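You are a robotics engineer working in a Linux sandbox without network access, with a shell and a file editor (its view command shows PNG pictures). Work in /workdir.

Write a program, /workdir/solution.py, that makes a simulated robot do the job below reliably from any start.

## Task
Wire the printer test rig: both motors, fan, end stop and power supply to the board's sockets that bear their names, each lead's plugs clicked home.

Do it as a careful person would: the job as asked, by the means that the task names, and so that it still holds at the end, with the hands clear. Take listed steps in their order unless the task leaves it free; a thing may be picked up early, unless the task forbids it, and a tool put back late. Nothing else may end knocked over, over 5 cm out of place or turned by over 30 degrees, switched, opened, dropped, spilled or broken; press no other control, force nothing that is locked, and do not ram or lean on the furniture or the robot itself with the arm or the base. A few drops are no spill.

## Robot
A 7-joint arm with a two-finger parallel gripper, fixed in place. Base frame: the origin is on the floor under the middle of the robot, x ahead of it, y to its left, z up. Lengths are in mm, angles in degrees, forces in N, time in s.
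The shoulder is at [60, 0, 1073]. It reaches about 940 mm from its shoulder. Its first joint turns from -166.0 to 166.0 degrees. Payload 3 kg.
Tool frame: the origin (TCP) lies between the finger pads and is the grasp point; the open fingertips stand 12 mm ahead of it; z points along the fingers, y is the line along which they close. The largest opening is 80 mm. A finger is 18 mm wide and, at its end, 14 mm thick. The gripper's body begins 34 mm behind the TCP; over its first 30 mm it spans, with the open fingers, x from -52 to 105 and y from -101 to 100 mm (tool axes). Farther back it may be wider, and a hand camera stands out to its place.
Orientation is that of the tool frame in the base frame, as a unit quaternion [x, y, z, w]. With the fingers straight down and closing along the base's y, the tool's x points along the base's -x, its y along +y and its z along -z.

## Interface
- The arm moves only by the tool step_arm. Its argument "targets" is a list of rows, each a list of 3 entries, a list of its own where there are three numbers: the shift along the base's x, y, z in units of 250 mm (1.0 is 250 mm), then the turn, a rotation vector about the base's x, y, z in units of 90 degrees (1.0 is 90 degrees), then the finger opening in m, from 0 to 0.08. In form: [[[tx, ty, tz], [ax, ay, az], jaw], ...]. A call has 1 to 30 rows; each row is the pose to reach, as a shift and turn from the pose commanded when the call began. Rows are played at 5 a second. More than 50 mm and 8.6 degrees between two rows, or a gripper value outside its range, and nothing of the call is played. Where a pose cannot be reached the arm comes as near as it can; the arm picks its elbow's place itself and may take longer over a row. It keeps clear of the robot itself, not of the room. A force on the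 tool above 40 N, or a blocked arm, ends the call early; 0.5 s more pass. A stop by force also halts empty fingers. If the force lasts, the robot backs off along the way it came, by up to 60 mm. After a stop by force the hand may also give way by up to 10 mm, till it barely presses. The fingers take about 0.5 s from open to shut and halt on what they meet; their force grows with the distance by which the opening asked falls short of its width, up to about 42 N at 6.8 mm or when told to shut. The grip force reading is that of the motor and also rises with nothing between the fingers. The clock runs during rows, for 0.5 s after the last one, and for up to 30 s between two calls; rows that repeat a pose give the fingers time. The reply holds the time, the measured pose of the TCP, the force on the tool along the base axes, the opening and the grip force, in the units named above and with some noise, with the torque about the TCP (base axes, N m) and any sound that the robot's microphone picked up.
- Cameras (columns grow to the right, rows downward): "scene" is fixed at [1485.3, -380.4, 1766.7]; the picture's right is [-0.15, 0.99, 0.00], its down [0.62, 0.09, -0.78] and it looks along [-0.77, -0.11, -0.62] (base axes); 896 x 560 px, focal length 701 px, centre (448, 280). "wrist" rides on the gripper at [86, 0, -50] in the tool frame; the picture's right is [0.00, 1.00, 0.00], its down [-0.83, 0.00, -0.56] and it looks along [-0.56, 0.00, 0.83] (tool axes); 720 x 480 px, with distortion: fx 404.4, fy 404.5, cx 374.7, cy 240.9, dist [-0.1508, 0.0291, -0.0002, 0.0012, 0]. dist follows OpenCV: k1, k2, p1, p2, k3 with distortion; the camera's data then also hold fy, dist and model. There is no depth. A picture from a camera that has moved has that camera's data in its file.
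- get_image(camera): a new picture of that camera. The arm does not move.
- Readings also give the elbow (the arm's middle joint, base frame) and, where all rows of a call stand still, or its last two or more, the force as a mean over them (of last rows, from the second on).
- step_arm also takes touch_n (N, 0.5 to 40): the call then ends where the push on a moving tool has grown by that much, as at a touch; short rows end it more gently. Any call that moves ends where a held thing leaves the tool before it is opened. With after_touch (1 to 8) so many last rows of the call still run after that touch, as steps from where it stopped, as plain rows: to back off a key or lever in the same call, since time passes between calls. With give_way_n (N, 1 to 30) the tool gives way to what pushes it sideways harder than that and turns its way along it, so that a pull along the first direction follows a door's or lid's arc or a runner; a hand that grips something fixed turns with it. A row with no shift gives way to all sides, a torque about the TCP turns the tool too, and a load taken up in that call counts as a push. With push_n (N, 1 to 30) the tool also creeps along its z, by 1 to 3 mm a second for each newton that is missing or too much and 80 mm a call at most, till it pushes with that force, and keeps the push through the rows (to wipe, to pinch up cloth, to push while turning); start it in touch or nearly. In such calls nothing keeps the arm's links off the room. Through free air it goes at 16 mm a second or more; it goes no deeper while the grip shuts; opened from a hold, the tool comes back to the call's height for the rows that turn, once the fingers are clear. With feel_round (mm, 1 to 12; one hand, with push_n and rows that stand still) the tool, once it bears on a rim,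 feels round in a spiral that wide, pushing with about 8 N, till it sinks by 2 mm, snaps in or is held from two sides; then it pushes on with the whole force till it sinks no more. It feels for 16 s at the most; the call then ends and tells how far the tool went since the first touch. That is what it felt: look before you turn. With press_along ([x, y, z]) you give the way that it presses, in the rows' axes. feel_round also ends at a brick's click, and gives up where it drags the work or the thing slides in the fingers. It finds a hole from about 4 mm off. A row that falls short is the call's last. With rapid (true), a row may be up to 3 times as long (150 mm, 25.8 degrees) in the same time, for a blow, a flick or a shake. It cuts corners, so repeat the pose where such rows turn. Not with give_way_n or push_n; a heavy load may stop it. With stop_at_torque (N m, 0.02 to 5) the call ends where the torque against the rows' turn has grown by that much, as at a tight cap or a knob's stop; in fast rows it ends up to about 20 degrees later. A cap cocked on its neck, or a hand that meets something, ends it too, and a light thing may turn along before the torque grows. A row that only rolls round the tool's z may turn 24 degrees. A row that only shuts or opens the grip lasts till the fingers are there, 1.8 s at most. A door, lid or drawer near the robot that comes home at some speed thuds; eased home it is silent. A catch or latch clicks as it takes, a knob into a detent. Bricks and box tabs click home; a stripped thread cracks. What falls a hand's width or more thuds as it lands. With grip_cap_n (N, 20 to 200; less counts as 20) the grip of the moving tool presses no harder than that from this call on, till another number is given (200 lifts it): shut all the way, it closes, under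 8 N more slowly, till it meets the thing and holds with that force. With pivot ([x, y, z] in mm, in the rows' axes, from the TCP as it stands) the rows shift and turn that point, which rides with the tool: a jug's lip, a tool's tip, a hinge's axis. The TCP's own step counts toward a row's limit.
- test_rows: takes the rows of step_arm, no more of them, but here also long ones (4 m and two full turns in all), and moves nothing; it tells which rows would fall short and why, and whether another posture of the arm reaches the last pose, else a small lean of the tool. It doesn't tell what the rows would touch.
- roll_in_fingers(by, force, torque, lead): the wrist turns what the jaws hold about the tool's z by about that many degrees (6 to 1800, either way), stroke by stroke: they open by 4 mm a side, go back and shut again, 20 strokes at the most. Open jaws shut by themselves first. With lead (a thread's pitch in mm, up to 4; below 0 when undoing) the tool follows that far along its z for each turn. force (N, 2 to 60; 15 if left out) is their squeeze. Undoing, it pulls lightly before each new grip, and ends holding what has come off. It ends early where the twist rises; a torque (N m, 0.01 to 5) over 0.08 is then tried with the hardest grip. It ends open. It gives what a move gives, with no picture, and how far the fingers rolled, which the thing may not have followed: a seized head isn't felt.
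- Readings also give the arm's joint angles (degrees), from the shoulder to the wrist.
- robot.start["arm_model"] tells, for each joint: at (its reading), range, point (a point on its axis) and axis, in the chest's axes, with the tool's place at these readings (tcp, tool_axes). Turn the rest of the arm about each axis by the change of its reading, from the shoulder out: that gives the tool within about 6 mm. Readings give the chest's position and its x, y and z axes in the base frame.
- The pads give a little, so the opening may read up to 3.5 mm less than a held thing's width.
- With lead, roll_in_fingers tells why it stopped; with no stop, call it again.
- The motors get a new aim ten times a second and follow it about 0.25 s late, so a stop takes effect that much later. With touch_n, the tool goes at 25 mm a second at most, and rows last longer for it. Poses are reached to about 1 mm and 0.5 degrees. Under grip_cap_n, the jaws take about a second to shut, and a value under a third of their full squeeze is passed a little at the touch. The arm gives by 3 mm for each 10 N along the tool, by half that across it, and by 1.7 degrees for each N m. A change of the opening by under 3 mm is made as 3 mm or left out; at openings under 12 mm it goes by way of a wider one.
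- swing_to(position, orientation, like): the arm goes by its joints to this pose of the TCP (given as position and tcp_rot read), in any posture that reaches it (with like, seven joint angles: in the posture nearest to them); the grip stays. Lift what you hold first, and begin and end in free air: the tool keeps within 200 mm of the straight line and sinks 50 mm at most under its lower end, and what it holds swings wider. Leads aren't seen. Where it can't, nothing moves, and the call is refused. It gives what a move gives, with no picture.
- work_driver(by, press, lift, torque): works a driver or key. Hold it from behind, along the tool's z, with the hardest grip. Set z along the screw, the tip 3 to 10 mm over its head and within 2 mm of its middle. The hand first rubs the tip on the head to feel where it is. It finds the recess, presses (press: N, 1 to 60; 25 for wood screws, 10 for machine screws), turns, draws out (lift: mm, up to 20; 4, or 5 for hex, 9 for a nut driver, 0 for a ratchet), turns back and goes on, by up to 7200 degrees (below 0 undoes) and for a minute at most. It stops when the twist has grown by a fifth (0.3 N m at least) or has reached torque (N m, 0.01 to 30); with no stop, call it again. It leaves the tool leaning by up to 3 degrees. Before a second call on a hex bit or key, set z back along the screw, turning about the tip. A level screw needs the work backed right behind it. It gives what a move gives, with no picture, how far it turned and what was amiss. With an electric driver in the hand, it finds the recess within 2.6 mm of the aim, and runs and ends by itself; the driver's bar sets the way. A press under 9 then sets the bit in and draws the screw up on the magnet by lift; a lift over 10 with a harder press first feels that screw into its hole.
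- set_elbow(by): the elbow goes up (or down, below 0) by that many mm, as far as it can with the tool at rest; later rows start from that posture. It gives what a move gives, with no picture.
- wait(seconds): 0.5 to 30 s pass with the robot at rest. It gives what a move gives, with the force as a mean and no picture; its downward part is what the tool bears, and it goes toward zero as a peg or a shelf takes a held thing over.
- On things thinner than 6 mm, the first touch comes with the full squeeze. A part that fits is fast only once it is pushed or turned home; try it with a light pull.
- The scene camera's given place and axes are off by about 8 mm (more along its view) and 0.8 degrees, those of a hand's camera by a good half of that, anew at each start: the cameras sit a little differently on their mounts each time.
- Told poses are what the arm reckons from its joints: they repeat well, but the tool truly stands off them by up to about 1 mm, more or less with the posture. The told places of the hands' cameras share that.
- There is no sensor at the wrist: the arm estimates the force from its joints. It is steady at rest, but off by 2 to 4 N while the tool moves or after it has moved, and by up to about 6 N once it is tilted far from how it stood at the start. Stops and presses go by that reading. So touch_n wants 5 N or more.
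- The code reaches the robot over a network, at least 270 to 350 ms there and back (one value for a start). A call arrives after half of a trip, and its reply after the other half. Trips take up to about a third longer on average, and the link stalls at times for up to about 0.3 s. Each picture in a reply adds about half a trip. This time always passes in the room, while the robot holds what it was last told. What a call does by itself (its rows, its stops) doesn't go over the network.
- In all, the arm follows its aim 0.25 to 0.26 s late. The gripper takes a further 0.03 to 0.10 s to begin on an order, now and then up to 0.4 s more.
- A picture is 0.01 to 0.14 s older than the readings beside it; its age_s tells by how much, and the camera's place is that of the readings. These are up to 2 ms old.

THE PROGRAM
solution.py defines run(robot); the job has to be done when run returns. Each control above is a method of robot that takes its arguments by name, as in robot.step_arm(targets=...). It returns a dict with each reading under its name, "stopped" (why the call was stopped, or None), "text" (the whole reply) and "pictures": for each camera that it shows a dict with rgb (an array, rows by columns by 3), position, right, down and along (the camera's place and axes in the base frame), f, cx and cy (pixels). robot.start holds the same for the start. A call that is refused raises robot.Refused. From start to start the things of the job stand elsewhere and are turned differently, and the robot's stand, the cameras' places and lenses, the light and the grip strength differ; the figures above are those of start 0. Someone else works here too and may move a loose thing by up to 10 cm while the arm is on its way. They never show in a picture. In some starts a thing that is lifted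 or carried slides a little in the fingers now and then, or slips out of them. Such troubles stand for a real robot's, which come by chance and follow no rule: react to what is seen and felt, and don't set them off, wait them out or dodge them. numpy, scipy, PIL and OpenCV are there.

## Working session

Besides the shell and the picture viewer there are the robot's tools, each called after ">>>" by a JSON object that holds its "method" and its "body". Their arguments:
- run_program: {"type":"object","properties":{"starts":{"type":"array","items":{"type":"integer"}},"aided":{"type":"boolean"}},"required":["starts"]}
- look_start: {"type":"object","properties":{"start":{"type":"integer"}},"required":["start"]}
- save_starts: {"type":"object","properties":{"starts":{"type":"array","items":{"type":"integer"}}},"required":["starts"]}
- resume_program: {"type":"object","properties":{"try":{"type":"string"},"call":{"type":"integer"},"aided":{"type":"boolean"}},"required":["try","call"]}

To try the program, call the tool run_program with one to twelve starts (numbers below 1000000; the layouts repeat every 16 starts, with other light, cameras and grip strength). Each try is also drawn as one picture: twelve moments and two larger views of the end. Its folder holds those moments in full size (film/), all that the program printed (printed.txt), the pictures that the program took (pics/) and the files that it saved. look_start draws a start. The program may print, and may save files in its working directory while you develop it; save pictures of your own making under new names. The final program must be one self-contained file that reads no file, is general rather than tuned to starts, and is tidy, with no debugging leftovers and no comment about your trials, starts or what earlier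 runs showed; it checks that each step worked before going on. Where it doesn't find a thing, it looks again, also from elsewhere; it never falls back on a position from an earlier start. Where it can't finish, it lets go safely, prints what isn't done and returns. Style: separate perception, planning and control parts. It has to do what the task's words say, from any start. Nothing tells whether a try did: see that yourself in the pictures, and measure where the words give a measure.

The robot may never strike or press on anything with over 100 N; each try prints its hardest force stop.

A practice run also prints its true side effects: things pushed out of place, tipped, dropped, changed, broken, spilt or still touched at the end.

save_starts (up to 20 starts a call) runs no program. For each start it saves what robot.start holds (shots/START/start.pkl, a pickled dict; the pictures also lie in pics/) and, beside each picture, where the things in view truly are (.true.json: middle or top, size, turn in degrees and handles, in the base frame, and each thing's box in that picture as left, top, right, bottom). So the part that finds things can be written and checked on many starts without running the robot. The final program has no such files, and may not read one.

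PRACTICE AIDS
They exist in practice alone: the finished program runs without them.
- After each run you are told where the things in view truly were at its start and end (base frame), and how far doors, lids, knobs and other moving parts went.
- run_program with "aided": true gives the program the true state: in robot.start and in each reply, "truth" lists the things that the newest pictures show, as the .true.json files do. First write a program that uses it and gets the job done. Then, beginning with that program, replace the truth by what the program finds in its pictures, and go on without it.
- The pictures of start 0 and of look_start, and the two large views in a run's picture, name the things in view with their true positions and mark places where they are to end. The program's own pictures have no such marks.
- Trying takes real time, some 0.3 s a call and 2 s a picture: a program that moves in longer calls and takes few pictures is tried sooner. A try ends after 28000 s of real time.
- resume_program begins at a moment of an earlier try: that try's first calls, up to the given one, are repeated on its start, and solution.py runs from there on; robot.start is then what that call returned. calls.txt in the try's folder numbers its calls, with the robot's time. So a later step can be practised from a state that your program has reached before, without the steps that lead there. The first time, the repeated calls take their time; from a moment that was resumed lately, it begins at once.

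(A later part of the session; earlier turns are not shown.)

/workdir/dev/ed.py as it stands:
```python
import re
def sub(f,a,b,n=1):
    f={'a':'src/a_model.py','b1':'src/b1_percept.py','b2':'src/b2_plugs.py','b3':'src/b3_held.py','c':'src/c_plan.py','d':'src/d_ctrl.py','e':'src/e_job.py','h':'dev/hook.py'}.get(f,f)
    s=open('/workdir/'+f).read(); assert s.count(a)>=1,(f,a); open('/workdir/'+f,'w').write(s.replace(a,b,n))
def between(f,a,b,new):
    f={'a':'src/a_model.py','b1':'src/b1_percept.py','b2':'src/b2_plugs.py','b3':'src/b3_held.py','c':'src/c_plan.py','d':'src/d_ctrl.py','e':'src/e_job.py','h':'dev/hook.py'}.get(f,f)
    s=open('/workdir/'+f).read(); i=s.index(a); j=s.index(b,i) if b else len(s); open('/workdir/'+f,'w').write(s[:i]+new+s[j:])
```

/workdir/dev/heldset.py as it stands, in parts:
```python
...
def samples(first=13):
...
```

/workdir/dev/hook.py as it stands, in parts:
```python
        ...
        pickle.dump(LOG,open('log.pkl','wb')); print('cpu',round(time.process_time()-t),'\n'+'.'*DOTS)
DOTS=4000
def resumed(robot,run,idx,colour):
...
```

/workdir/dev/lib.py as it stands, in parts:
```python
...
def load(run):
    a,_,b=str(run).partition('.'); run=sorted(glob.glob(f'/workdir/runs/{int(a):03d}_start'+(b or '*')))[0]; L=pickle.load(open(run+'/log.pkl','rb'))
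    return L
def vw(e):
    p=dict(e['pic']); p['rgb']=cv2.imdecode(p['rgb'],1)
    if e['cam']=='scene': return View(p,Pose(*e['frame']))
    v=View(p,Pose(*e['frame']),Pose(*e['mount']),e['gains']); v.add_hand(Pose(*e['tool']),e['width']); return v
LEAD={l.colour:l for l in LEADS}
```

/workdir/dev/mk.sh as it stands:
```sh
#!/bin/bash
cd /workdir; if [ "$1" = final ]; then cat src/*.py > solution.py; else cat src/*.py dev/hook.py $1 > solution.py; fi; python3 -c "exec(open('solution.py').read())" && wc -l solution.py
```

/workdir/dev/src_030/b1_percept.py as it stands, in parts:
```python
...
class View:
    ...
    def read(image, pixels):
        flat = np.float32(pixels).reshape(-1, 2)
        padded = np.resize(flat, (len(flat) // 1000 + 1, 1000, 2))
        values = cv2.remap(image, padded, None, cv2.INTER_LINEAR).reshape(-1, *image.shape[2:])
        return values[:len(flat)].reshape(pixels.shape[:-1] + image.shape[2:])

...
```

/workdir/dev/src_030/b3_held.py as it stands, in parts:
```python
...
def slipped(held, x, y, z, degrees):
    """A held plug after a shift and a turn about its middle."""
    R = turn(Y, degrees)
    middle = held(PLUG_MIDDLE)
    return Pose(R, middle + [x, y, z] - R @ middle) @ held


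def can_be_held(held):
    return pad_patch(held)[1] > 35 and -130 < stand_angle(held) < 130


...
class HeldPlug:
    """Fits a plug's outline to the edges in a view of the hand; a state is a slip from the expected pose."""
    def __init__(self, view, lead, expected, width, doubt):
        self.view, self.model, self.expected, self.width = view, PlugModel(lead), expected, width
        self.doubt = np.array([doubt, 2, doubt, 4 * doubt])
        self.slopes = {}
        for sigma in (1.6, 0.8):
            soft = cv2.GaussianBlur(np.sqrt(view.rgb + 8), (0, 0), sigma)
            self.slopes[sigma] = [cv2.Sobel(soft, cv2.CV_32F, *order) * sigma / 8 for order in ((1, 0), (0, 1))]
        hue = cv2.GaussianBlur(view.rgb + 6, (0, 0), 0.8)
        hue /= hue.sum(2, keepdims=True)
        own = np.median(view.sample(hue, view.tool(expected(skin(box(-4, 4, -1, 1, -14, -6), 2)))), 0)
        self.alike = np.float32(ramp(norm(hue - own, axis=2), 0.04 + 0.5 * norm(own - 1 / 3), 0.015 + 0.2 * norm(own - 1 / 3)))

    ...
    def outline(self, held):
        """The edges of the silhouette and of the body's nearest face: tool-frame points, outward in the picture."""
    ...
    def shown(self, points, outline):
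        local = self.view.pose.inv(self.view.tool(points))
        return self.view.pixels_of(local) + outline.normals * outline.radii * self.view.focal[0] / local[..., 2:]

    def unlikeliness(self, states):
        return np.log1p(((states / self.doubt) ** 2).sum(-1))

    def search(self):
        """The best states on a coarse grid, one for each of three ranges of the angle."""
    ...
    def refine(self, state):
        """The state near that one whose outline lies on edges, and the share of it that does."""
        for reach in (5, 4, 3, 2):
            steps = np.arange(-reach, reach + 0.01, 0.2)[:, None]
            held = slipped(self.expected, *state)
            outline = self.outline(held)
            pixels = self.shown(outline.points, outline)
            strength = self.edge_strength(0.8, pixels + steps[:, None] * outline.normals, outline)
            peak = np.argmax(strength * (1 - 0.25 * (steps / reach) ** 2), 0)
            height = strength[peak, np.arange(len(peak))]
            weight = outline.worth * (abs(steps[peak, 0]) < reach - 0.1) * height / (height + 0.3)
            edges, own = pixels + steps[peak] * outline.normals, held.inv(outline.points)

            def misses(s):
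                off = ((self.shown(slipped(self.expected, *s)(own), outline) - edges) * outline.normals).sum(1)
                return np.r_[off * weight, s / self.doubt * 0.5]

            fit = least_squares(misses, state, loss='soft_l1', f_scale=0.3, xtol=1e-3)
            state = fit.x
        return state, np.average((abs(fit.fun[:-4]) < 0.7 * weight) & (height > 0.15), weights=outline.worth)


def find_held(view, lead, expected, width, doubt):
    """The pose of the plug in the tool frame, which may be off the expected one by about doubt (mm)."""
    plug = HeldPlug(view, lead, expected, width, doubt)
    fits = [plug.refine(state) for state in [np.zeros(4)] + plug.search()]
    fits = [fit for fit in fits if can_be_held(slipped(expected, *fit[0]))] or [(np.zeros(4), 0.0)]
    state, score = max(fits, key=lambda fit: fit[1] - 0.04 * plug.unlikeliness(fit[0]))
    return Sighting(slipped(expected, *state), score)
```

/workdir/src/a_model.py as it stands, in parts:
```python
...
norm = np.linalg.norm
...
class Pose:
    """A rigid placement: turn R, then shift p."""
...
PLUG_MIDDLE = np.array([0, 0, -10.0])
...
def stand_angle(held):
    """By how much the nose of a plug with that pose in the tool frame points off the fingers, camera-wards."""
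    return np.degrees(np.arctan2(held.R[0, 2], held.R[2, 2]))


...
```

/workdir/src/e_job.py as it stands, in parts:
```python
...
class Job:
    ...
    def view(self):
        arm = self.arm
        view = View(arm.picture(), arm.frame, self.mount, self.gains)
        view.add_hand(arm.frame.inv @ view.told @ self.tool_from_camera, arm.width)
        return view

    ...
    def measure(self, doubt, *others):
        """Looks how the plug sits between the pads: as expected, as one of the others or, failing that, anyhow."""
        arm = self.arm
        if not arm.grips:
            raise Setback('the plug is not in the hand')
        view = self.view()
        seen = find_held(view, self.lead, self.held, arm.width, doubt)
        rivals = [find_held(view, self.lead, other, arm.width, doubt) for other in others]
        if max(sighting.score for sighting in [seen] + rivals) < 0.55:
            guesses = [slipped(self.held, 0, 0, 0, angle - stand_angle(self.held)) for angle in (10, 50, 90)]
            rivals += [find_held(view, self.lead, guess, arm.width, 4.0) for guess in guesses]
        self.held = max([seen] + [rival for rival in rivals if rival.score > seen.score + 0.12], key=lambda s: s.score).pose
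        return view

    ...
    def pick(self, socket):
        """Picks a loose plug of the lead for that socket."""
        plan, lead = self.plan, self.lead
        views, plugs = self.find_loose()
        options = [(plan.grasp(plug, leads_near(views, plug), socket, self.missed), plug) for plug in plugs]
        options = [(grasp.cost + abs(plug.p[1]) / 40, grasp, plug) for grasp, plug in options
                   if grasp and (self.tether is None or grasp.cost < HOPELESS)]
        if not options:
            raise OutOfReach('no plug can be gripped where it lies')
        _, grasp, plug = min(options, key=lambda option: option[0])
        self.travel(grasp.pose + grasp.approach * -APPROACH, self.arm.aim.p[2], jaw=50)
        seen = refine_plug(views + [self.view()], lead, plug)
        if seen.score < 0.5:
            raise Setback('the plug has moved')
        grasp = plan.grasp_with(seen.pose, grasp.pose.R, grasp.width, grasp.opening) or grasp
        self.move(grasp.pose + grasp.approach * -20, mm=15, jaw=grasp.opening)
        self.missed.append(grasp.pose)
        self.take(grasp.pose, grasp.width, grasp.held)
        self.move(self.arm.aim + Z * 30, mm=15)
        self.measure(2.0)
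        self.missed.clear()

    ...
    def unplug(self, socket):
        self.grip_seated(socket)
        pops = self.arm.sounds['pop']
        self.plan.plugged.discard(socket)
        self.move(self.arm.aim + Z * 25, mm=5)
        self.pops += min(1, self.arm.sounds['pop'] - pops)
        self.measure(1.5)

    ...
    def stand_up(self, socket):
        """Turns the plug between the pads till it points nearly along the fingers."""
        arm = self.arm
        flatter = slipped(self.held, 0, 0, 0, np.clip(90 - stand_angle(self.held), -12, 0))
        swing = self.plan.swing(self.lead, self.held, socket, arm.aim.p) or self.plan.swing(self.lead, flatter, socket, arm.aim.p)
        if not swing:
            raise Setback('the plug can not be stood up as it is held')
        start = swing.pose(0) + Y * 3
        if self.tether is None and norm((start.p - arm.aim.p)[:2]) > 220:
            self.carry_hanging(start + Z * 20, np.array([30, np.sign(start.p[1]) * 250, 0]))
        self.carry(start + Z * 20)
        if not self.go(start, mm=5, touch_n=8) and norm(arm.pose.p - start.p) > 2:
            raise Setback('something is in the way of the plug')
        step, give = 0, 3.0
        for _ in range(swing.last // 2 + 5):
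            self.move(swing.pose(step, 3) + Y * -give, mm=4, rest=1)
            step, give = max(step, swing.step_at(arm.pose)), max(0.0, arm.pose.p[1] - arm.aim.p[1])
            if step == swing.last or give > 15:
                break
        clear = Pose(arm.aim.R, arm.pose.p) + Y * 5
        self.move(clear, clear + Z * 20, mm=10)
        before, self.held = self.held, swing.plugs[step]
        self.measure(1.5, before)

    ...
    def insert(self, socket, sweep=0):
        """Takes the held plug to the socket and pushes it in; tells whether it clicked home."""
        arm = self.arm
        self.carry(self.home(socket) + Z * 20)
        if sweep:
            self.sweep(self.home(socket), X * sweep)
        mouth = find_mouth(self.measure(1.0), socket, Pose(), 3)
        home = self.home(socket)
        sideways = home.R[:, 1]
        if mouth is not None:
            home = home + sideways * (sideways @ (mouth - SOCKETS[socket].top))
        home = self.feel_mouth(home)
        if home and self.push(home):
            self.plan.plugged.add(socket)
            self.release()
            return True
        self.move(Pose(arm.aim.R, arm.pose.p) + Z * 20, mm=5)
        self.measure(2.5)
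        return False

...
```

```bash
cd /workdir; cat dev/heldset.py
```

```text
from lib import *
def samples(first=13):
    out=[]
    for d in sorted(glob.glob('/workdir/runs/*/log.pkl')):
        n=int(d.split('/')[-2][:3])
        if n<first: continue
        L=pickle.load(open(d,'rb')); W=[e for e in L if e['cam']=='wrist']
        eyes=[(Pose(*e['frame'])@Pose(*e['tool'])).inv@vw(e).told for e in W[:40]]
        eye=Pose(Rotation.from_matrix([e.R for e in eyes]).mean().as_matrix(),np.mean([e.p for e in eyes],0))
        for i,e in enumerate(L):
            if 'held' not in e or not e['truth']: continue
            c,ex,p,doubt,sc=e['held']; F=Pose(*e['frame']); T=F.inv@vw(e).told@eye.inv; best=None
            e=dict(e,tool=(T.R,T.p))
            for t in e['truth']:
                if t['name']==c+' plug':
                    m=T.inv(F.inv(np.array(t['centre'])+[0,0,.3]))
                    if norm(m)<25: best=(m,t)
            if not best: continue
            m,t=best; y=np.radians(t['yaw']); ti=np.radians(t['tilt']); bs=[]
            for sg in (1,-1):
                a=T.R.T@F.R.T@np.array([sg*np.sin(y)*np.sin(ti),-sg*np.cos(y)*np.sin(ti),-np.cos(ti)]); a*=np.sign(a@[.7,0,.7]); bs.append(np.degrees(np.arctan2(a[0],a[2])))
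            out.append(dict(name=d.split('/')[-2][1:].replace('_start','.')+f'#{i}',e=e,c=c,ex=ex,got=p,doubt=doubt,sc=sc,m=m,bs=bs,t=t))
    return out
def err(s,P,guess=3):
    b=stand_angle(P); tb=min(s['bs'],key=lambda x:abs(x-b-guess)); a=np.array([np.sin(np.radians(tb)),0,np.cos(np.radians(tb))])
    m=s['m']-a*.5; d=m-P(PLUG_MIDDLE); ray=np.array([.83,0,-.56]); tip=m+17*a-P([0,0,7])
    return np.array([d@ray,d@[.56,0,.83],d[1],tb-b,tip@[a[2],0,-a[0]],tip@a,tb])
if __name__=='__main__':
    S=[s for s in samples() if s['e']['width']>14.5]
    for s in S:
        r=find_held(vw(s['e']),LEAD[s['c']],Pose(*s['ex']),s['e']['width'],s['doubt']); s['got']=(r.pose.R,r.pose.p); s['sc']=r.score
    pickle.dump(S,open('/workdir/dev/held.pkl','wb'))
    for lo,hi in ((-10,45),(45,105)):
        for c in LEAD:
            E=np.array([err(s,Pose(*s['got'])) for s in S if s['c']==c and lo<stand_angle(Pose(*s['got']))<hi and s['sc']>.5])
            if len(E): print(lo,c,len(E),'median',np.median(E,0),'sd',E.std(0))
    print(S[-1]['t'])
```

```bash
cd /workdir; cat > dev/t23.py <<'EOF'
from heldset import *
import multiprocessing as mp
cv2.setNumThreads(1)
def cands(s):
    v=vw(s['e']); ex=Pose(*s['ex']); out=[]
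    for k,(g,d) in enumerate([(ex,s['doubt'])]+[(slipped(ex,0,0,0,a-stand_angle(ex)),4.0) for a in (10,50,90)]):
        h=HeldPlug(v,LEAD[s['c']],g,s['e']['width'],d)
        for st in [np.zeros(4)]+h.search():
            st,sc=h.refine(st); P=slipped(g,*st)
            if not can_be_held(P): continue
            o=h.outline(P); px=h.shown(o.points,o); free=(o.worth>.5)&(o.normals[:,1]<.5)
            outs=v.read(h.alike,px+o.normals*7)[free]; ins=v.read(h.alike,px-o.normals*5)[free]
            out.append(dict(k=k,st=st,sc=sc,P=(P.R,P.p),un=h.unlikeliness(st),out=outs.mean() if len(outs) else 1,ins=ins.mean() if len(ins) else 0,n=o.worth.sum(),d=d))
    return out
if __name__=='__main__':
    S=[s for s in samples(17)]
    print(len(S),flush=True)
    with mp.Pool(2) as p: C=p.map(cands,S,4)
    for s,c in zip(S,C): s['cands']=c; s['w']=s['e']['width']; s['step']=s['e']['step']
    pickle.dump(S,open('/workdir/dev/held2.pkl','wb'))
EOF
time python3 dev/t23.py
```

```text
476
Still running in the background as job /tmp/bash_jobs.1000/31b1f62f19d1 (pid 5624).
```

```bash
cd /workdir; cat > dev/t24.py <<'EOF'
from heldset import *
S=pickle.load(open('/workdir/dev/held2.pkl','rb'))
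def err2(s,P):
    b=stand_angle(P); e=stand_angle(Pose(*s['ex'])); ref=e if (s['step'] or '').startswith('pick') else b+3
    tb=min(s['bs'],key=lambda x:abs(x-ref)); d=s['m']-P(PLUG_MIDDLE)
    return tb-b,norm(d[::2]-[-.5,.3])
def good(s,P): a,d=err2(s,P); return abs(a-1.5)<9.5 and d<3.2
for s in S:
    for c in s['cands']: c['good']=good(s,Pose(*c['P'])); c['ang']=stand_angle(Pose(*c['P'])); c['da']=c['ang']-stand_angle(Pose(*s['ex']))
W=[s for s in S if s['w']>14.5 and s['cands']]
def choose(s,wo=0,wi=0,wq=0,th=.55,mg=.12,wu=.04,top=999):
    f=lambda c:c['sc']-wo*c['out']+wi*(c['ins']-.85)
    best={}
    for k in range(4):
        cs=[c for c in s['cands'] if c['k']==k and (k==0 or c['ang']<top)]
        if cs: best[k]=max(cs,key=lambda c:f(c)-wu*c['un']-wq*(c['st'][3]/4/c['d'])**2)
    seen=best.get(0)
    if seen and f(seen)>=th: return seen
    return max(([seen] if seen else [])+[c for k,c in best.items() if k and (not seen or f(c)>f(seen)+mg)],key=f)
if __name__=='__main__':
    print(len(W),'with a good cand',sum(any(c['good'] for c in s['cands']) for s in W),'k0',sum(any(c['good'] and c['k']==0 for c in s['cands']) for s in W))
    def rep(show=False,**k):
        bad=[s for s in W if not choose(s,**k)['good']]; gross=[s for s in bad if abs(err2(s,Pose(*choose(s,**k)['P']))[0])>18]
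        print(k,len(bad),len(gross))
        if show:
            for s in bad:
                c=choose(s,**k); g=max([x for x in s['cands'] if x['good']],key=lambda x:x['sc'],default=None)
                print('  ',s['name'],s['c'],(s['step'] or '')[:8],f"ex {stand_angle(Pose(*s['ex'])):.0f} got {c['ang']:.0f} k{c['k']} sc {c['sc']:.2f} o{c['out']:.2f} i{c['ins']:.2f}",np.round(s['bs']),np.round(err2(s,Pose(*c['P'])),1),g and f"| good k{g['k']} {g['ang']:.0f} {g['sc']:.2f} o{g['out']:.2f} i{g['ins']:.2f}")
    rep(True)
    for k in (dict(wo=.2),dict(wo=.4,th=.45),dict(wi=.3),dict(wi=.6),dict(wq=.012),dict(wq=.012,top=100),dict(wq=.012,top=100,th=.45),dict(wq=.012,top=100,wo=.2,wi=.3,th=.5),dict(wq=.025,top=100,wo=.3,wi=.3,th=.45),dict(wq=.012,top=100,mg=.2)): rep(**k)
EOF
python3 dev/t24.py
```

```text
430 with a good cand 422 k0 411
{} 28 19
   17.7#23 green pick gre ex 91 got 106 k0 sc 0.72 o0.43 i0.98 [90. 90.] [-16.6   1.4] | good k3 91 0.67 o0.31 i1.00
   17.7#63 blue stand_up ex 25 got 25 k0 sc 0.49 o0.27 i0.65 [134.  98.] [73.1 16.4] None
   17.7#64 blue insert b ex -13 got -49 k0 sc 0.66 o0.00 i0.92 [134.  20.] [68.5  2. ] None
   17.7#90 white stand_up ex 90 got 97 k0 sc 0.63 o0.28 i0.74 [121. 111.] [14.   3.1] | good k0 118 0.64 o0.58 i0.83
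   17.7#96 white stand_up ex 90 got 83 k0 sc 0.42 o0.77 i0.83 [111. 121.] [27.9  8.6] None
   17.7#113 white pick whi ex 78 got 109 k0 sc 0.70 o0.71 i0.91 [91. 69.] [-39.9   7. ] | good k0 68 0.57 o0.10 i0.59
   17.7#132 white pick whi ex 90 got 83 k0 sc 0.83 o0.33 i0.84 [96. 84.] [12.4  1.3] None
   20.4#122 white pick whi ex 66 got 62 k0 sc 0.69 o0.25 i0.95 [ 65. 115.] [3.3 4.6] None
   27.0#16 red pick red ex 90 got 80 k0 sc 0.45 o0.26 i0.97 [81. 99.] [18.4  1.8] | good k0 88 0.30 o0.41 i1.00
   27.0#121 green stand_up ex 90 got 66 k0 sc 0.46 o0.03 i0.76 [11. 39.] [-26.5   3.2] | good k2 39 0.57 o0.09 i0.23
   27.0#122 green stand_up ex 90 got 106 k0 sc 0.60 o0.63 i1.00 [19. 31.] [-74.6   5.8] | good k1 22 0.58 o0.00 i0.45
   27.0#124 green insert g ex 90 got 100 k0 sc 0.43 o0.64 i0.98 [25. 35.] [-65.2   2.3] | good k2 27 0.46 o0.00 i0.40
   27.0#125 green insert g ex 90 got 76 k0 sc 0.39 o0.37 i0.81 [25. 29.] [-47.4   3.7] | good k2 27 0.50 o0.00 i0.41
   27.14#102 yellow pick yel ex 89 got 103 k0 sc 0.86 o0.30 i1.00 [ 78. 102.] [-25.3   0.7] None
   27.14#103 yellow stand_up ex 21 got -13 k0 sc 0.64 o0.13 i0.60 [128. 102.] [114.7  10.3] | good k3 104 0.88 o0.30 i1.00
   27.7#24 green pick gre ex 90 got 108 k0 sc 0.71 o0.42 i0.96 [91. 89.] [-18.6   0.3] | good k3 93 0.66 o0.30 i1.00
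   27.7#25 green stand_up ex 90 got 117 k0 sc 0.61 o0.98 i0.71 [19. 15.] [-97.3   4.3] | good k1 7 0.42 o0.19 i0.75
   27.7#32 green pick gre ex 88 got 104 k0 sc 0.70 o0.42 i0.92 [ 88. 124.] [-16.3   2. ] | good k0 88 0.66 o0.29 i0.99
   27.7#38 green stand_up ex 90 got 118 k0 sc 0.48 o0.98 i0.69 [30. 20.] [-87.7   3.9] | good k2 28 0.41 o0.20 i0.83
   27.7#39 green insert g ex 90 got 91 k0 sc 0.44 o0.59 i1.00 [35. 21.] [-56.    3.4] | good k2 35 0.34 o0.32 i0.85
   27.7#44 green insert g ex 14 got 25 k0 sc 0.66 o0.26 i0.58 [14. 12.] [-10.7   1.6] | good k1 14 0.60 o0.26 i0.91
   27.7#79 green insert g ex 90 got 29 k2 sc 0.65 o0.20 i0.55 [17. 13.] [-11.5   0.9] | good k2 16 0.55 o0.22 i0.84
   27.7#86 green unplug g ex 90 got -15 k1 sc 0.56 o0.54 i0.92 [18.  8.] [22.8  1.5] | good k1 10 0.43 o0.22 i0.84
   30.14#82 white pick whi ex 63 got 101 k0 sc 0.68 o0.74 i0.97 [ 63. 117.] [-37.5   4.7] None
   30.14#87 white pick whi ex 60 got 57 k0 sc 0.65 o0.25 i0.90 [ 61. 119.] [3.7 4.2] | good k2 61 0.64 o0.27 i0.90
   30.3#23 green pick gre ex 64 got 48 k0 sc 0.43 o0.21 i0.92 [ 66. 114.] [18.3  2.5] | good k2 66 0.37 o0.27 i0.96
   30.7#9 green pick gre ex 89 got 105 k0 sc 0.70 o0.41 i0.81 [92. 88.] [-17.3   1.6] | good k0 93 0.62 o0.30 i0.99
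   32.3#24 white pick whi ex 72 got 110 k0 sc 0.64 o0.95 i0.91 [ 71. 111.] [-38.8   6.2] None
{'wo': 0.2} 24 13
{'wo': 0.4, 'th': 0.45} 24 11
{'wi': 0.3} 27 22
{'wi': 0.6} 32 27
{'wq': 0.012} 23 15
{'wq': 0.012, 'top': 100} 24 14
{'wq': 0.012, 'top': 100, 'th': 0.45} 30 15
{'wq': 0.012, 'top': 100, 'wo': 0.2, 'wi': 0.3, 'th': 0.5} 25 13
{'wq': 0.025, 'top': 100, 'wo': 0.3, 'wi': 0.3, 'th': 0.45} 26 12
{'wq': 0.012, 'top': 100, 'mg': 0.2} 24 15
```

```bash
cd /workdir; cat > dev/t25.py <<'EOF'
from t24 import *
P=[s for s in W if (s['step'] or '').startswith('pick')]
E=np.array([[err2(s,Pose(*s['ex']))[0],*(s['m']-Pose(*s['ex'])(PLUG_MIDDLE))[::2]] for s in P]); print(len(P),np.median(E,0),np.percentile(abs(E-np.median(E,0)),[50,80,95,100],axis=0).T)
print([ (s['name'],round(e[0])) for s,e in zip(P,E) if abs(e[0])>7])
for s in W:
    if s['name'] in('30.14#82','32.3#24','30.3#23','17.7#113'):
        print(s['name'],s['m'],s['bs'])
        for c in s['cands']:
            if c['k']==0 or abs(c['da'])<15: print('   ',c['k'],round(c['ang']),Pose(*c['P'])(PLUG_MIDDLE)[::2],f"{c['sc']:.2f} o{c['out']:.2f} i{c['ins']:.2f}")
EOF
python3 dev/t25.py
```

```text
117 [-0.17  0.95 -0.68] [[ 0.76  1.48  6.48 27.02]
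 [ 1.36  2.3   3.5   4.81]
 [ 0.64  1.2   2.4   4.99]]
[('17.7#113', -9), ('20.1#78', 27), ('20.1#98', -15), ('27.0#16', 9), ('27.0#115', 8), ('27.14#102', -11)]
17.7#113 [ 7.03  0.96 13.7 ] [np.float64(91.19826448643401), np.float64(69.19802361744381)]
    0 76 [-0.54 10.12] 0.29 o0.67 i0.73
    0 68 [ 5.97 13.88] 0.57 o0.10 i0.59
    0 109 [ 0.51 12.79] 0.70 o0.71 i0.91
    3 83 [-0.74  9.7 ] 0.41 o0.75 i0.94
30.14#82 [5.25 0.3  8.47] [np.float64(63.41059922971188), np.float64(116.96115306924699)]
    0 64 [ 2.24 10.14] 0.47 o0.19 i0.87
    0 58 [ 1.26 10.94] 0.47 o0.20 i0.85
    0 58 [ 1.2  10.97] 0.51 o0.20 i0.86
    0 101 [1.02 7.81] 0.68 o0.74 i0.97
    2 58 [ 1.12 11.02] 0.48 o0.20 i0.86
    2 58 [ 1.13 11.02] 0.50 o0.20 i0.86
    2 58 [ 1.25 10.93] 0.48 o0.20 i0.86
    3 58 [ 1.16 11.  ] 0.50 o0.20 i0.86
30.3#23 [7.01 0.69 8.01] [np.float64(66.31803081002856), np.float64(113.94946368084719)]
    0 65 [4.87 8.21] 0.36 o0.27 i0.96
    0 48 [5.07 7.32] 0.43 o0.21 i0.92
    0 65 [5.03 8.05] 0.36 o0.27 i0.96
    0 100 [1.4  6.86] 0.28 o0.62 i1.00
    2 51 [3.94 8.3 ] 0.28 o0.25 i0.92
    2 66 [5.06 8.04] 0.37 o0.27 i0.96
    3 66 [5.1  8.01] 0.36 o0.27 i0.96
32.3#24 [5.84 2.05 7.31] [np.float64(70.77827936296991), np.float64(110.77853935657964)]
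    0 70 [-2.18 10.74] 0.36 o0.67 i0.94
    0 52 [-6.45 13.35] 0.43 o0.69 i0.94
    0 70 [-2.07 10.69] 0.50 o0.64 i0.92
    0 110 [0.59 4.74] 0.64 o0.95 i0.91
    2 58 [4.38 6.19] 0.15 o0.63 i0.69
    2 69 [-2.47 10.95] 0.49 o0.62 i0.92
    2 70 [-1.92 10.59] 0.50 o0.63 i0.92
    3 70 [-1.86 10.55] 0.50 o0.64 i0.92
```

```bash
cd /workdir; cat > dev/t25.py <<'EOF'
from t24 import *
V=[s for s in W if ((s['step'] or '').startswith('pick') or s['doubt']<4) and s['name'] not in('17.7#63','17.7#64','27.14#103')]
print(len(V))
def ch(s,wo=.25,ad=4,wq=.012,b=.3,th=.48,mg=.12,wu=.04):
    f=lambda c:c['sc']-wo*c['out']; pick=(s['step'] or '').startswith('pick')
    def prior(c):
        a=(c['st'][3]/(ad if pick and c['k']==0 else 4*c['d']))**2
        return wu*np.log1p(a+((c['st'][:3]/[c['d'],2,c['d']])**2).sum())+wq*a
    best={}
    for k in range(4):
        cs=[c for c in s['cands'] if c['k']==k]
        if k==0: cs.append(dict(k=0,st=np.zeros(4),sc=b,out=0,ins=0,d=2,P=s['ex'],good=good(s,Pose(*s['ex'])),ang=stand_angle(Pose(*s['ex']))))
        if cs: best[k]=max(cs,key=lambda c:f(c)-prior(c))
    seen=best[0]
    if f(seen)>=th or pick: return seen
    return max([seen]+[c for k,c in best.items() if k and f(c)>f(seen)+mg],key=f)
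def rep(show=False,**k):
    bad=[s for s in V if not ch(s,**k)['good']]; gross=[s for s in bad if abs(err2(s,Pose(*ch(s,**k)['P']))[0])>15 or err2(s,Pose(*ch(s,**k)['P']))[1]>5]
    print(k,len(bad),len(gross))
    if show:
        for s in bad:
            c=ch(s,**k); print('  ',s['name'],s['c'],(s['step'] or '')[:8],f"ex {stand_angle(Pose(*s['ex'])):.0f} got {c['ang']:.0f} k{c['k']} sc {c['sc']:.2f} o{c['out']:.2f}",np.round(s['bs']),np.round(err2(s,Pose(*c['P'])),1))
rep(True)
for k in (dict(wo=0,b=.36,th=.55),dict(ad=6),dict(ad=3),dict(b=.2),dict(b=.35),dict(wq=0),dict(wq=.025),dict(wo=.4,b=.25,th=.45),dict(mg=.2)): rep(**k)
EOF
python3 dev/t25.py
```

```text
412
{} 17 6
   17.7#77 blue stand_up ex 25 got 24 k0 sc 0.58 o0.29 [39. 13.] [15.2  2.1]
   17.7#132 white pick whi ex 90 got 83 k0 sc 0.83 o0.33 [96. 84.] [12.4  1.3]
   20.1#20 red insert r ex 28 got 27 k0 sc 0.59 o0.13 [31. 25.] [3.8 4.6]
   20.1#57 yellow insert y ex 12 got 12 k0 sc 0.53 o0.17 [25. -1.] [13.4  1.5]
   20.1#69 yellow insert y ex 11 got 15 k0 sc 0.53 o0.18 [ 32. -10.] [17.5  1.6]
   20.1#78 yellow pick yel ex 32 got 28 k0 sc 0.53 o0.23 [61. 59.] [30.9  3.6]
   20.1#98 blue pick blu ex 90 got 90 k0 sc 0.30 o0.00 [ 75. 105.] [-14.7   2.8]
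   20.4#122 white pick whi ex 66 got 62 k0 sc 0.69 o0.25 [ 65. 115.] [3.3 4.6]
   27.14#102 yellow pick yel ex 89 got 103 k0 sc 0.86 o0.30 [ 78. 102.] [-25.3   0.7]
   27.14#110 yellow stand_up ex 21 got 13 k0 sc 0.54 o0.19 [-28.  78.] [-40.5   2.6]
   27.7#26 green stand_up ex 13 got 9 k0 sc 0.56 o0.22 [29.  5.] [-4.4  3.5]
   30.14#82 white pick whi ex 63 got 64 k0 sc 0.47 o0.19 [ 63. 117.] [-0.8  4. ]
   30.14#87 white pick whi ex 60 got 57 k0 sc 0.65 o0.25 [ 61. 119.] [3.7 4.2]
   30.3#23 green pick gre ex 64 got 64 k0 sc 0.30 o0.00 [ 66. 114.] [2.5 5. ]
   30.7#70 blue pick blu ex 84 got 84 k0 sc 0.30 o0.00 [83. 97.] [-0.5  3.9]
   32.3#10 white pick whi ex 88 got 88 k0 sc 0.30 o0.00 [90. 90.] [1.7 4.4]
   32.3#24 white pick whi ex 72 got 72 k0 sc 0.30 o0.00 [ 71. 111.] [-0.8  3.6]
{'wo': 0, 'b': 0.36, 'th': 0.55} 14 5
{'ad': 6} 17 7
{'ad': 3} 18 7
{'b': 0.2} 16 8
{'b': 0.35} 18 6
{'wq': 0} 13 4
{'wq': 0.025} 19 6
{'wo': 0.4, 'b': 0.25, 'th': 0.45} 18 6
{'mg': 0.2} 18 6
```

```bash
cd /workdir; cat > /tmp/e4.py <<'EOF'
import sys; sys.path.insert(0,'/workdir/dev')
from ed import *
sub('b3',"self.doubt = np.array([doubt, 2, doubt, 4 * doubt])","self.doubt = np.array([doubt[0], 2, doubt[0], doubt[1]])")
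sub('b3','"""The state near that one whose outline lies on edges, and the share of it that does."""','"""The state near that one whose outline lies on edges, and the share that does, less where its colour goes on."""')
sub('b3',"""        return state, np.average((abs(fit.fun[:-4]) < 0.7 * weight) & (height > 0.15), weights=outline.worth)
""","""        share = np.average((abs(fit.fun[:-4]) < 0.7 * weight) & (height > 0.15), weights=outline.worth)
        beyond = self.view.read(self.alike, edges + 7 * outline.normals)
        return state, share - 0.25 * np.average(beyond, weights=1e-6 + (outline.worth > 0.5) * (outline.normals[:, 1] < 0.5))
""")
sub('b3',"by about doubt (mm).","by about doubt (mm, degrees).")
sub('b3',"fit[0]))] or [(np.zeros(4), 0.0)]","fit[0]))] + [(np.zeros(4), 0.3)]")
sub('e',"""        if max(sighting.score for sighting in [seen] + rivals) < 0.55:""","""        if stand_angle(self.held) < 45 and max(sighting.score for sighting in [seen] + rivals) < 0.48:""")
sub('e',"arm.width, 4.0) for guess","arm.width, (4, 16)) for guess")
sub('e',"self.measure(2.0)","self.measure((2, 4))")
sub('e',"self.measure(1.5)","self.measure((1.5, 6))")
sub('e',"self.measure(1.5, before)","self.measure((1.5, 6), before)")
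sub('e',"self.measure(1.0)","self.measure((1, 4))")
sub('e',"self.measure(2.5)","self.measure((2.5, 10))")
sub('h',"DOTS=4000","DOTS=4000")
EOF
python3 /tmp/e4.py; grep -n "measure(" src/e_job.py; dev/mk.sh
```

```text
175:    def measure(self, doubt, *others):
210:        self.measure((2, 4))
250:        self.measure((1.5, 6))
305:        self.measure((1.5, 6), before)
320:        mouth = find_mouth(self.measure((1, 4)), socket, Pose(), 3)
331:        self.measure((2.5, 10))
1774 solution.py
```

>>> {"method": "run_program", "body": {"starts": [0,1,2,4,6,8], "aided": true}}

```text
start 0: the program ran to its end; ended at 697 s after 434 calls; force stops 0; side effects: none; picture: runs/033_start0/film.png
truly, at the start (base frame, mm): green motor lead middle [735.0, -179.0, 884.0]; green plug middle [744.0, -102.0, 885.0], turned -169.0 degrees; green plug middle [697.0, -113.0, 885.0], turned -169.0 degrees; red fan lead middle [728.0, -249.0, 883.0]; red plug middle [679.0, -190.0, 886.0], turned -121.0 degrees; red plug middle [655.0, -231.0, 885.0], turned -124.0 degrees; yellow power lead middle [422.0, -678.0, 883.0]; yellow plug middle [401.0, -604.0, 885.0], turned -146.0 degrees; yellow plug middle [361.0, -631.0, 885.0], turned -146.0 degrees; white switch lead middle [316.0, -638.0, 883.0]; white plug middle [259.0, -582.0, 885.0], turned -106.0 degrees; white plug middle [246.0, -628.0, 885.0], turned -106.0 degrees; blue motor lead middle [208.0, -751.0, 883.0]; blue plug middle [192.0, -676.0, 885.0], turned -150.0 degrees; blue plug middle [151.0, -700.0, 885.0], turned -150.0 degrees; frame corner screw middle [560.0, -600.0, 902.0], turned to 0.0 degrees (shut 0.0, open 1440.0)
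truly, at the end (base frame, mm): green motor lead middle [543.0, -428.0, 950.0]; green plug middle [533.0, -452.0, 950.0], turned -135.0 degrees; green plug middle [525.0, -344.0, 915.0], turned -135.0 degrees; red fan lead middle [741.0, -251.0, 888.0]; red plug middle [683.0, -288.0, 887.0], turned 99.0 degrees; red plug middle [670.0, -271.0, 885.0], turned 126.0 degrees; yellow power lead middle [422.0, -678.0, 883.0]; yellow plug middle [401.0, -604.0, 885.0], turned -146.0 degrees; yellow plug middle [361.0, -631.0, 885.0], turned -146.0 degrees; white switch lead middle [316.0, -638.0, 883.0]; white plug middle [259.0, -582.0, 885.0], turned -106.0 degrees; white plug middle [246.0, -628.0, 885.0], turned -106.0 degrees; blue motor lead middle [208.0, -751.0, 883.0]; blue plug middle [192.0, -676.0, 885.0], turned -150.0 degrees; blue plug middle [151.0, -700.0, 885.0], turned -150.0 degrees; frame corner screw middle [560.0, -600.0, 902.0], turned to 0.0 degrees (shut 0.0, open 1440.0)
truly, parts that move: frame corner screw turns from 0 (shut) to 1440 (open) degrees: 0 at the start, 0 to 0 on the way, 0 at the end; spares case latch slides from 0 (shut) to 26 (open) mm: 0 at the start, 0 to 0 on the way, 0 at the end
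................................................................................................................................................................................................................................................................................................................................................................................................................................................................................................................................................................................................................................................................................................................................................................................................................................................................................................................................................................................................................................................................................................................................................................................................................................................................................................................................................................................................................................................................................................................................................................................................................................................................................................................................................................................................................................................................................................................................................................................................................................................................................................................................................................................................................................................................................................................................................................................................................................................................................................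...................................................................................................

start 1: the program ran to its end; ended at 528 s after 298 calls; force stops 0; side effects: none; picture: runs/033_start1/film.png
truly, at the start (base frame, mm): green motor lead middle [880.0, 287.0, 883.0]; green plug middle [817.0, 331.0, 885.0], turned -108.0 degrees; green plug middle [803.0, 286.0, 885.0], turned -108.0 degrees; red fan lead middle [808.0, 249.0, 883.0]; red plug middle [737.0, 283.0, 885.0], turned -93.0 degrees; red plug middle [734.0, 235.0, 885.0], turned -93.0 degrees; yellow power lead middle [745.0, -272.0, 883.0]; yellow plug middle [690.0, -255.0, 885.0], turned -116.0 degrees; yellow plug middle [669.0, -298.0, 885.0], turned -116.0 degrees; white switch lead middle [845.0, -304.0, 883.0]; white plug middle [769.0, -289.0, 885.0], turned -84.0 degrees; white plug middle [775.0, -337.0, 885.0], turned -84.0 degrees; blue motor lead middle [745.0, -406.0, 883.0]; blue plug middle [669.0, -415.0, 885.0], turned -65.0 degrees; blue plug middle [689.0, -459.0, 885.0], turned -65.0 degrees
truly, at the end (base frame, mm): green motor lead middle [783.0, -11.0, 941.0]; green plug middle [796.0, -43.0, 950.0], turned -90.0 degrees; green plug middle [714.0, 28.0, 915.0], turned -90.0 degrees; red fan lead middle [791.0, -59.0, 936.0]; red plug middle [775.0, -109.0, 914.0], turned -90.0 degrees; red plug middle [744.0, -15.0, 904.0], turned -72.0 degrees; yellow power lead middle [742.0, -273.0, 883.0]; yellow plug middle [687.0, -255.0, 885.0], turned -117.0 degrees; yellow plug middle [666.0, -298.0, 885.0], turned -117.0 degrees; white switch lead middle [845.0, -304.0, 883.0]; white plug middle [769.0, -289.0, 885.0], turned -84.0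 degrees; white plug middle [775.0, -337.0, 885.0], turned -84.0 degrees; blue motor lead middle [745.0, -406.0, 883.0]; blue plug middle [669.0, -415.0, 885.0], turned -65.0 degrees; blue plug middle [689.0, -459.0, 885.0], turned -65.0 degrees; frame corner screw middle [920.0, -128.0, 902.0], turned to 0.0 degrees (shut 0.0, open 1440.0)
truly, parts that move: frame corner screw turns from 0 (shut) to 1440 (open) degrees: 0 at the start, 0 to 0 on the way, 0 at the end
..................................................................................................................................................................................................................................................................................................................................................................................................................................................................................................................................................................................................................................................................................................................................................................................................................................................................................................................................................................................................................................................................................................................................................................................................................................................................................................................................................................................................................................................................................................................................................................................................................................................................................................................................................................................................................................................................................................................................................................................................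.................................................................................................................................................................................................................................................................................................................................................................................................................................................................................................................................................................................................

start 2: the program ran to its end; ended at 459 s after 252 calls; force stops 0; side effects: none; picture: runs/033_start2/film.png
truly, at the start (base frame, mm): green motor lead middle [703.0, 289.0, 883.0]; green plug middle [645.0, 339.0, 885.0], turned -113.0 degrees; green plug middle [626.0, 295.0, 885.0], turned -113.0 degrees; red fan lead middle [780.0, 237.0, 883.0]; red plug middle [714.0, 276.0, 886.0], turned -103.0 degrees; red plug middle [704.0, 228.0, 885.0], turned -102.0 degrees; yellow power lead middle [755.0, -280.0, 884.0]; yellow plug middle [686.0, -241.0, 885.0], turned -104.0 degrees; yellow plug middle [680.0, -293.0, 886.0], turned -101.0 degrees; white switch lead middle [718.0, -339.0, 883.0]; white plug middle [641.0, -335.0, 885.0], turned -76.0 degrees; white plug middle [653.0, -381.0, 885.0], turned -76.0 degrees; blue motor lead middle [729.0, -425.0, 883.0]; blue plug middle [652.0, -421.0, 885.0], turned -75.0 degrees; blue plug middle [665.0, -467.0, 885.0], turned -75.0 degrees
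truly, at the end (base frame, mm): green motor lead middle [679.0, -8.0, 943.0]; green plug middle [695.0, -43.0, 950.0], turned -90.0 degrees; green plug middle [613.0, 28.0, 915.0], turned -90.0 degrees; red fan lead middle [660.0, -35.0, 939.0]; red plug middle [612.0, -5.0, 915.0], turned -90.0 degrees; red plug middle [653.0, -98.0, 902.0], turned 146.0 degrees; yellow power lead middle [755.0, -280.0, 884.0]; yellow plug middle [686.0, -241.0, 885.0], turned -104.0 degrees; yellow plug middle [680.0, -293.0, 886.0], turned -101.0 degrees; white switch lead middle [718.0, -339.0, 883.0]; white plug middle [641.0, -335.0, 885.0], turned -76.0 degrees; white plug middle [653.0, -381.0, 885.0], turned -76.0 degrees; blue motor lead middle [729.0, -425.0, 883.0]; blue plug middle [652.0, -421.0, 885.0], turned -75.0 degrees; blue plug middle [665.0, -467.0, 885.0], turned -75.0 degrees; wire brush middle [840.0, 240.0, 900.0], turned -87.0 degrees
truly, parts that move: frame corner screw turns from 0 (shut) to 1440 (open) degrees: 0 at the start, 0 to 0 on the way, 0 at the end
.....................................................................................................................................................................................................................................................................................................................................................................................................................................................................................................................................................................................................................................................................................................................................................................................................................................................................................................................................................................................................................................................................................................................................................................................................................................................................................................................................................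..............................................................................................................................................................................................................................................................................................................................................................................................................................................................................................................................................................................................................................................................................................................................................................................................................................................................................................................................................................................................................................................................................................................................................................................................................................................

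start 4: the program ran to its end; ended at 602 s after 329 calls; force stops 0; side effects: rig red lead b is still touched; rig red lead is still touched; picture: runs/033_start4/film.png
truly, at the start (base frame, mm): green motor lead middle [614.0, 295.0, 883.0]; green plug middle [559.0, 349.0, 885.0], turned -117.0 degrees; green plug middle [538.0, 307.0, 885.0], turned -117.0 degrees; red fan lead middle [613.0, 216.0, 883.0]; red plug middle [547.0, 255.0, 885.0], turned -103.0 degrees; red plug middle [536.0, 208.0, 885.0], turned -103.0 degrees; yellow power lead middle [556.0, -276.0, 883.0]; yellow plug middle [481.0, -259.0, 885.0], turned -85.0 degrees; yellow plug middle [485.0, -306.0, 885.0], turned -85.0 degrees; white switch lead middle [629.0, -308.0, 883.0]; white plug middle [553.0, -319.0, 885.0], turned -64.0 degrees; white plug middle [573.0, -362.0, 885.0], turned -64.0 degrees; blue motor lead middle [630.0, -462.0, 883.0]; blue plug middle [570.0, -415.0, 885.0], turned -110.0 degrees; blue plug middle [553.0, -460.0, 885.0], turned -110.0 degrees; glass wash jar middle [740.0, 20.0, 925.0], turned -90.0 degrees
truly, at the end (base frame, mm): green motor lead middle [579.0, -13.0, 940.0]; green plug middle [595.0, -43.0, 950.0], turned -90.0 degrees; green plug middle [514.0, 29.0, 915.0], turned -91.0 degrees; red fan lead middle [553.0, -48.0, 930.0]; red plug middle [576.0, -109.0, 914.0], turned 89.0 degrees; red plug middle [513.0, -51.0, 916.0], turned 90.0 degrees; yellow power lead middle [556.0, -276.0, 883.0]; white switch lead middle [629.0, -308.0, 883.0]; white plug middle [553.0, -319.0, 885.0], turned -64.0 degrees; white plug middle [573.0, -362.0, 885.0], turned -64.0 degrees; blue motor lead middle [630.0,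 -462.0, 883.0]; blue plug middle [570.0, -415.0, 885.0], turned -110.0 degrees; blue plug middle [553.0, -460.0, 885.0], turned -110.0 degrees; frame corner middle [751.0, -150.0, 889.0], turned -90.0 degrees; glass wash jar middle [740.0, 20.0, 925.0], turned -90.0 degrees; wire brush middle [740.0, 240.0, 900.0], turned -87.0 degrees
truly, parts that move: frame corner screw turns from 0 (shut) to 1440 (open) degrees: 0 at the start, 0 to 0 on the way, 0 at the end
......................................................................................................................................................................................................................................................................................................................................................................................................................................................................................................................................................................................................................................................................................................................................................................................................................................................................................................................................................................................................................................................................................................................................................................................................................................................................................................................................................................................................................................................................................................................................................................................................................................................................................................................................................................................................................................................................................................................................................................................................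.............................................................................................................................................................................................................................................................................................................................................................................................................................................................................................................................................................................................

start 6: the program ran to its end; ended at 958 s after 539 calls; force stops 0; side effects: none; picture: runs/033_start6/film.png
truly, at the start (base frame, mm): green motor lead middle [641.0, 248.0, 883.0]; green plug middle [568.0, 272.0, 885.0], turned -90.0 degrees; green plug middle [568.0, 224.0, 885.0], turned -90.0 degrees; red fan lead middle [795.0, 140.0, 882.0]; red plug middle [727.0, 163.0, 885.0], turned -86.0 degrees; red plug middle [731.0, 115.0, 885.0], turned -86.0 degrees; yellow power lead middle [789.0, -379.0, 883.0]; yellow plug middle [733.0, -326.0, 885.0], turned -115.0 degrees; yellow plug middle [712.0, -370.0, 885.0], turned -115.0 degrees; white switch lead middle [679.0, -442.0, 883.0]; white plug middle [604.0, -427.0, 885.0], turned -83.0 degrees; white plug middle [609.0, -475.0, 885.0], turned -83.0 degrees; blue motor lead middle [753.0, -484.0, 883.0]; blue plug middle [676.0, -488.0, 885.0], turned -68.0 degrees; blue plug middle [694.0, -533.0, 885.0], turned -69.0 degrees
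truly, at the end (base frame, mm): green motor lead middle [682.0, -105.0, 947.0]; green plug middle [696.0, -143.0, 950.0], turned -90.0 degrees; green plug middle [613.0, -72.0, 915.0], turned -91.0 degrees; red fan lead middle [671.0, -161.0, 932.0]; red plug middle [675.0, -209.0, 914.0], turned -89.0 degrees; red plug middle [615.0, -105.0, 915.0], turned -91.0 degrees; yellow power lead middle [656.0, -13.0, 942.0]; yellow plug middle [614.0, -39.0, 915.0], turned -90.0 degrees; yellow plug middle [631.0, 28.0, 940.0], turned 90.0 degrees; white switch lead middle [654.0, -198.0, 956.0]; white plug middle [615.0, -138.0, 916.0], turned -90.0 degrees; white plug middle [613.0, -233.0, 914.0], turned -90.0 degrees; blue motor lead middle [673.0, -131.0, 961.0]; blue plug middle [614.0, -171.0, 915.0], turned -90.0 degrees; blue plug middle [697.0, -64.0, 950.0], turned -91.0 degrees; glass wash jar middle [840.0, -80.0, 925.0], turned -90.0 degrees
truly, parts that move: frame corner screw turns from 0 (shut) to 1440 (open) degrees: 0 at the start, 0 to 0 on the way, 0 at the end
.................................................................................................................................................................................................................................................................................................................................................................................................................................................................................................................................................................................................................................................................................................................................................................................................................................................................................................................................................................................................................................................................................................................................................................................................................................................................................................................................................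..................................................................................................................................................................................................................................................................................................................................................................................................................................................................................................................................................................................................................................................................................................................................................................................................................................................................................................................................................................................................................................................................................................................................................................................................................................................

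start 8: the program ran to its end; ended at 1038 s after 542 calls; force stops 0; side effects: none; picture: runs/033_start8/film.png
truly, at the start (base frame, mm): green motor lead middle [737.0, 262.0, 883.0]; green plug middle [664.0, 238.0, 885.0], turned -54.0 degrees; green plug middle [692.0, 199.0, 885.0], turned -54.0 degrees; red fan lead middle [653.0, 131.0, 883.0]; red plug middle [587.0, 169.0, 885.0], turned -102.0 degrees; red plug middle [577.0, 123.0, 885.0], turned -102.0 degrees; yellow power lead middle [637.0, -337.0, 883.0]; yellow plug middle [562.0, -318.0, 885.0], turned -87.0 degrees; yellow plug middle [565.0, -366.0, 885.0], turned -87.0 degrees; white switch lead middle [591.0, -422.0, 883.0]; white plug middle [515.0, -415.0, 885.0], turned -77.0 degrees; white plug middle [526.0, -462.0, 885.0], turned -77.0 degrees; blue motor lead middle [639.0, -550.0, 883.0]; blue plug middle [571.0, -515.0, 885.0], turned -99.0 degrees; blue plug middle [563.0, -563.0, 885.0], turned -99.0 degrees
truly, at the end (base frame, mm): green motor lead middle [634.0, -116.0, 951.0]; green plug middle [647.0, -143.0, 950.0], turned -90.0 degrees; green plug middle [564.0, -72.0, 915.0], turned -90.0 degrees; red fan lead middle [618.0, -144.0, 947.0]; red plug middle [625.0, -209.0, 914.0], turned -89.0 degrees; red plug middle [563.0, -105.0, 915.0], turned -90.0 degrees; yellow power lead middle [605.0, -19.0, 941.0]; yellow plug middle [562.0, -39.0, 915.0], turned -90.0 degrees; yellow plug middle [584.0, 28.0, 940.0], turned 90.0 degrees; white switch lead middle [600.0, -191.0, 964.0]; white plug middle [562.0, -137.0, 915.0], turned -90.0 degrees; white plug middle [563.0, -233.0, 914.0], turned -90.0 degrees; blue motor lead middle [618.0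, -130.0, 963.0]; blue plug middle [564.0, -171.0, 915.0], turned -90.0 degrees; blue plug middle [647.0, -63.0, 950.0], turned -90.0 degrees; glass wash jar middle [790.0, -80.0, 925.0], turned -90.0 degrees
truly, parts that move: frame corner screw turns from 0 (shut) to 1440 (open) degrees: 0 at the start, 0 to 0 on the way, 0 at the end
........................................................................................................................................................................................................................................................................................................................................................................................................................................................................................................................................................................................................................................................................................................................................................................................................................................................................................................................................................................................................................................................................................................................................................................................................................................................................................................................................................................................................................................................................................................................................................................................................................................................................................................................................................................................................................................................................................................................................................................................................................................................................................................................................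...........................................................................................................................................................................................................................................................................................................................................................................................................................................................
```

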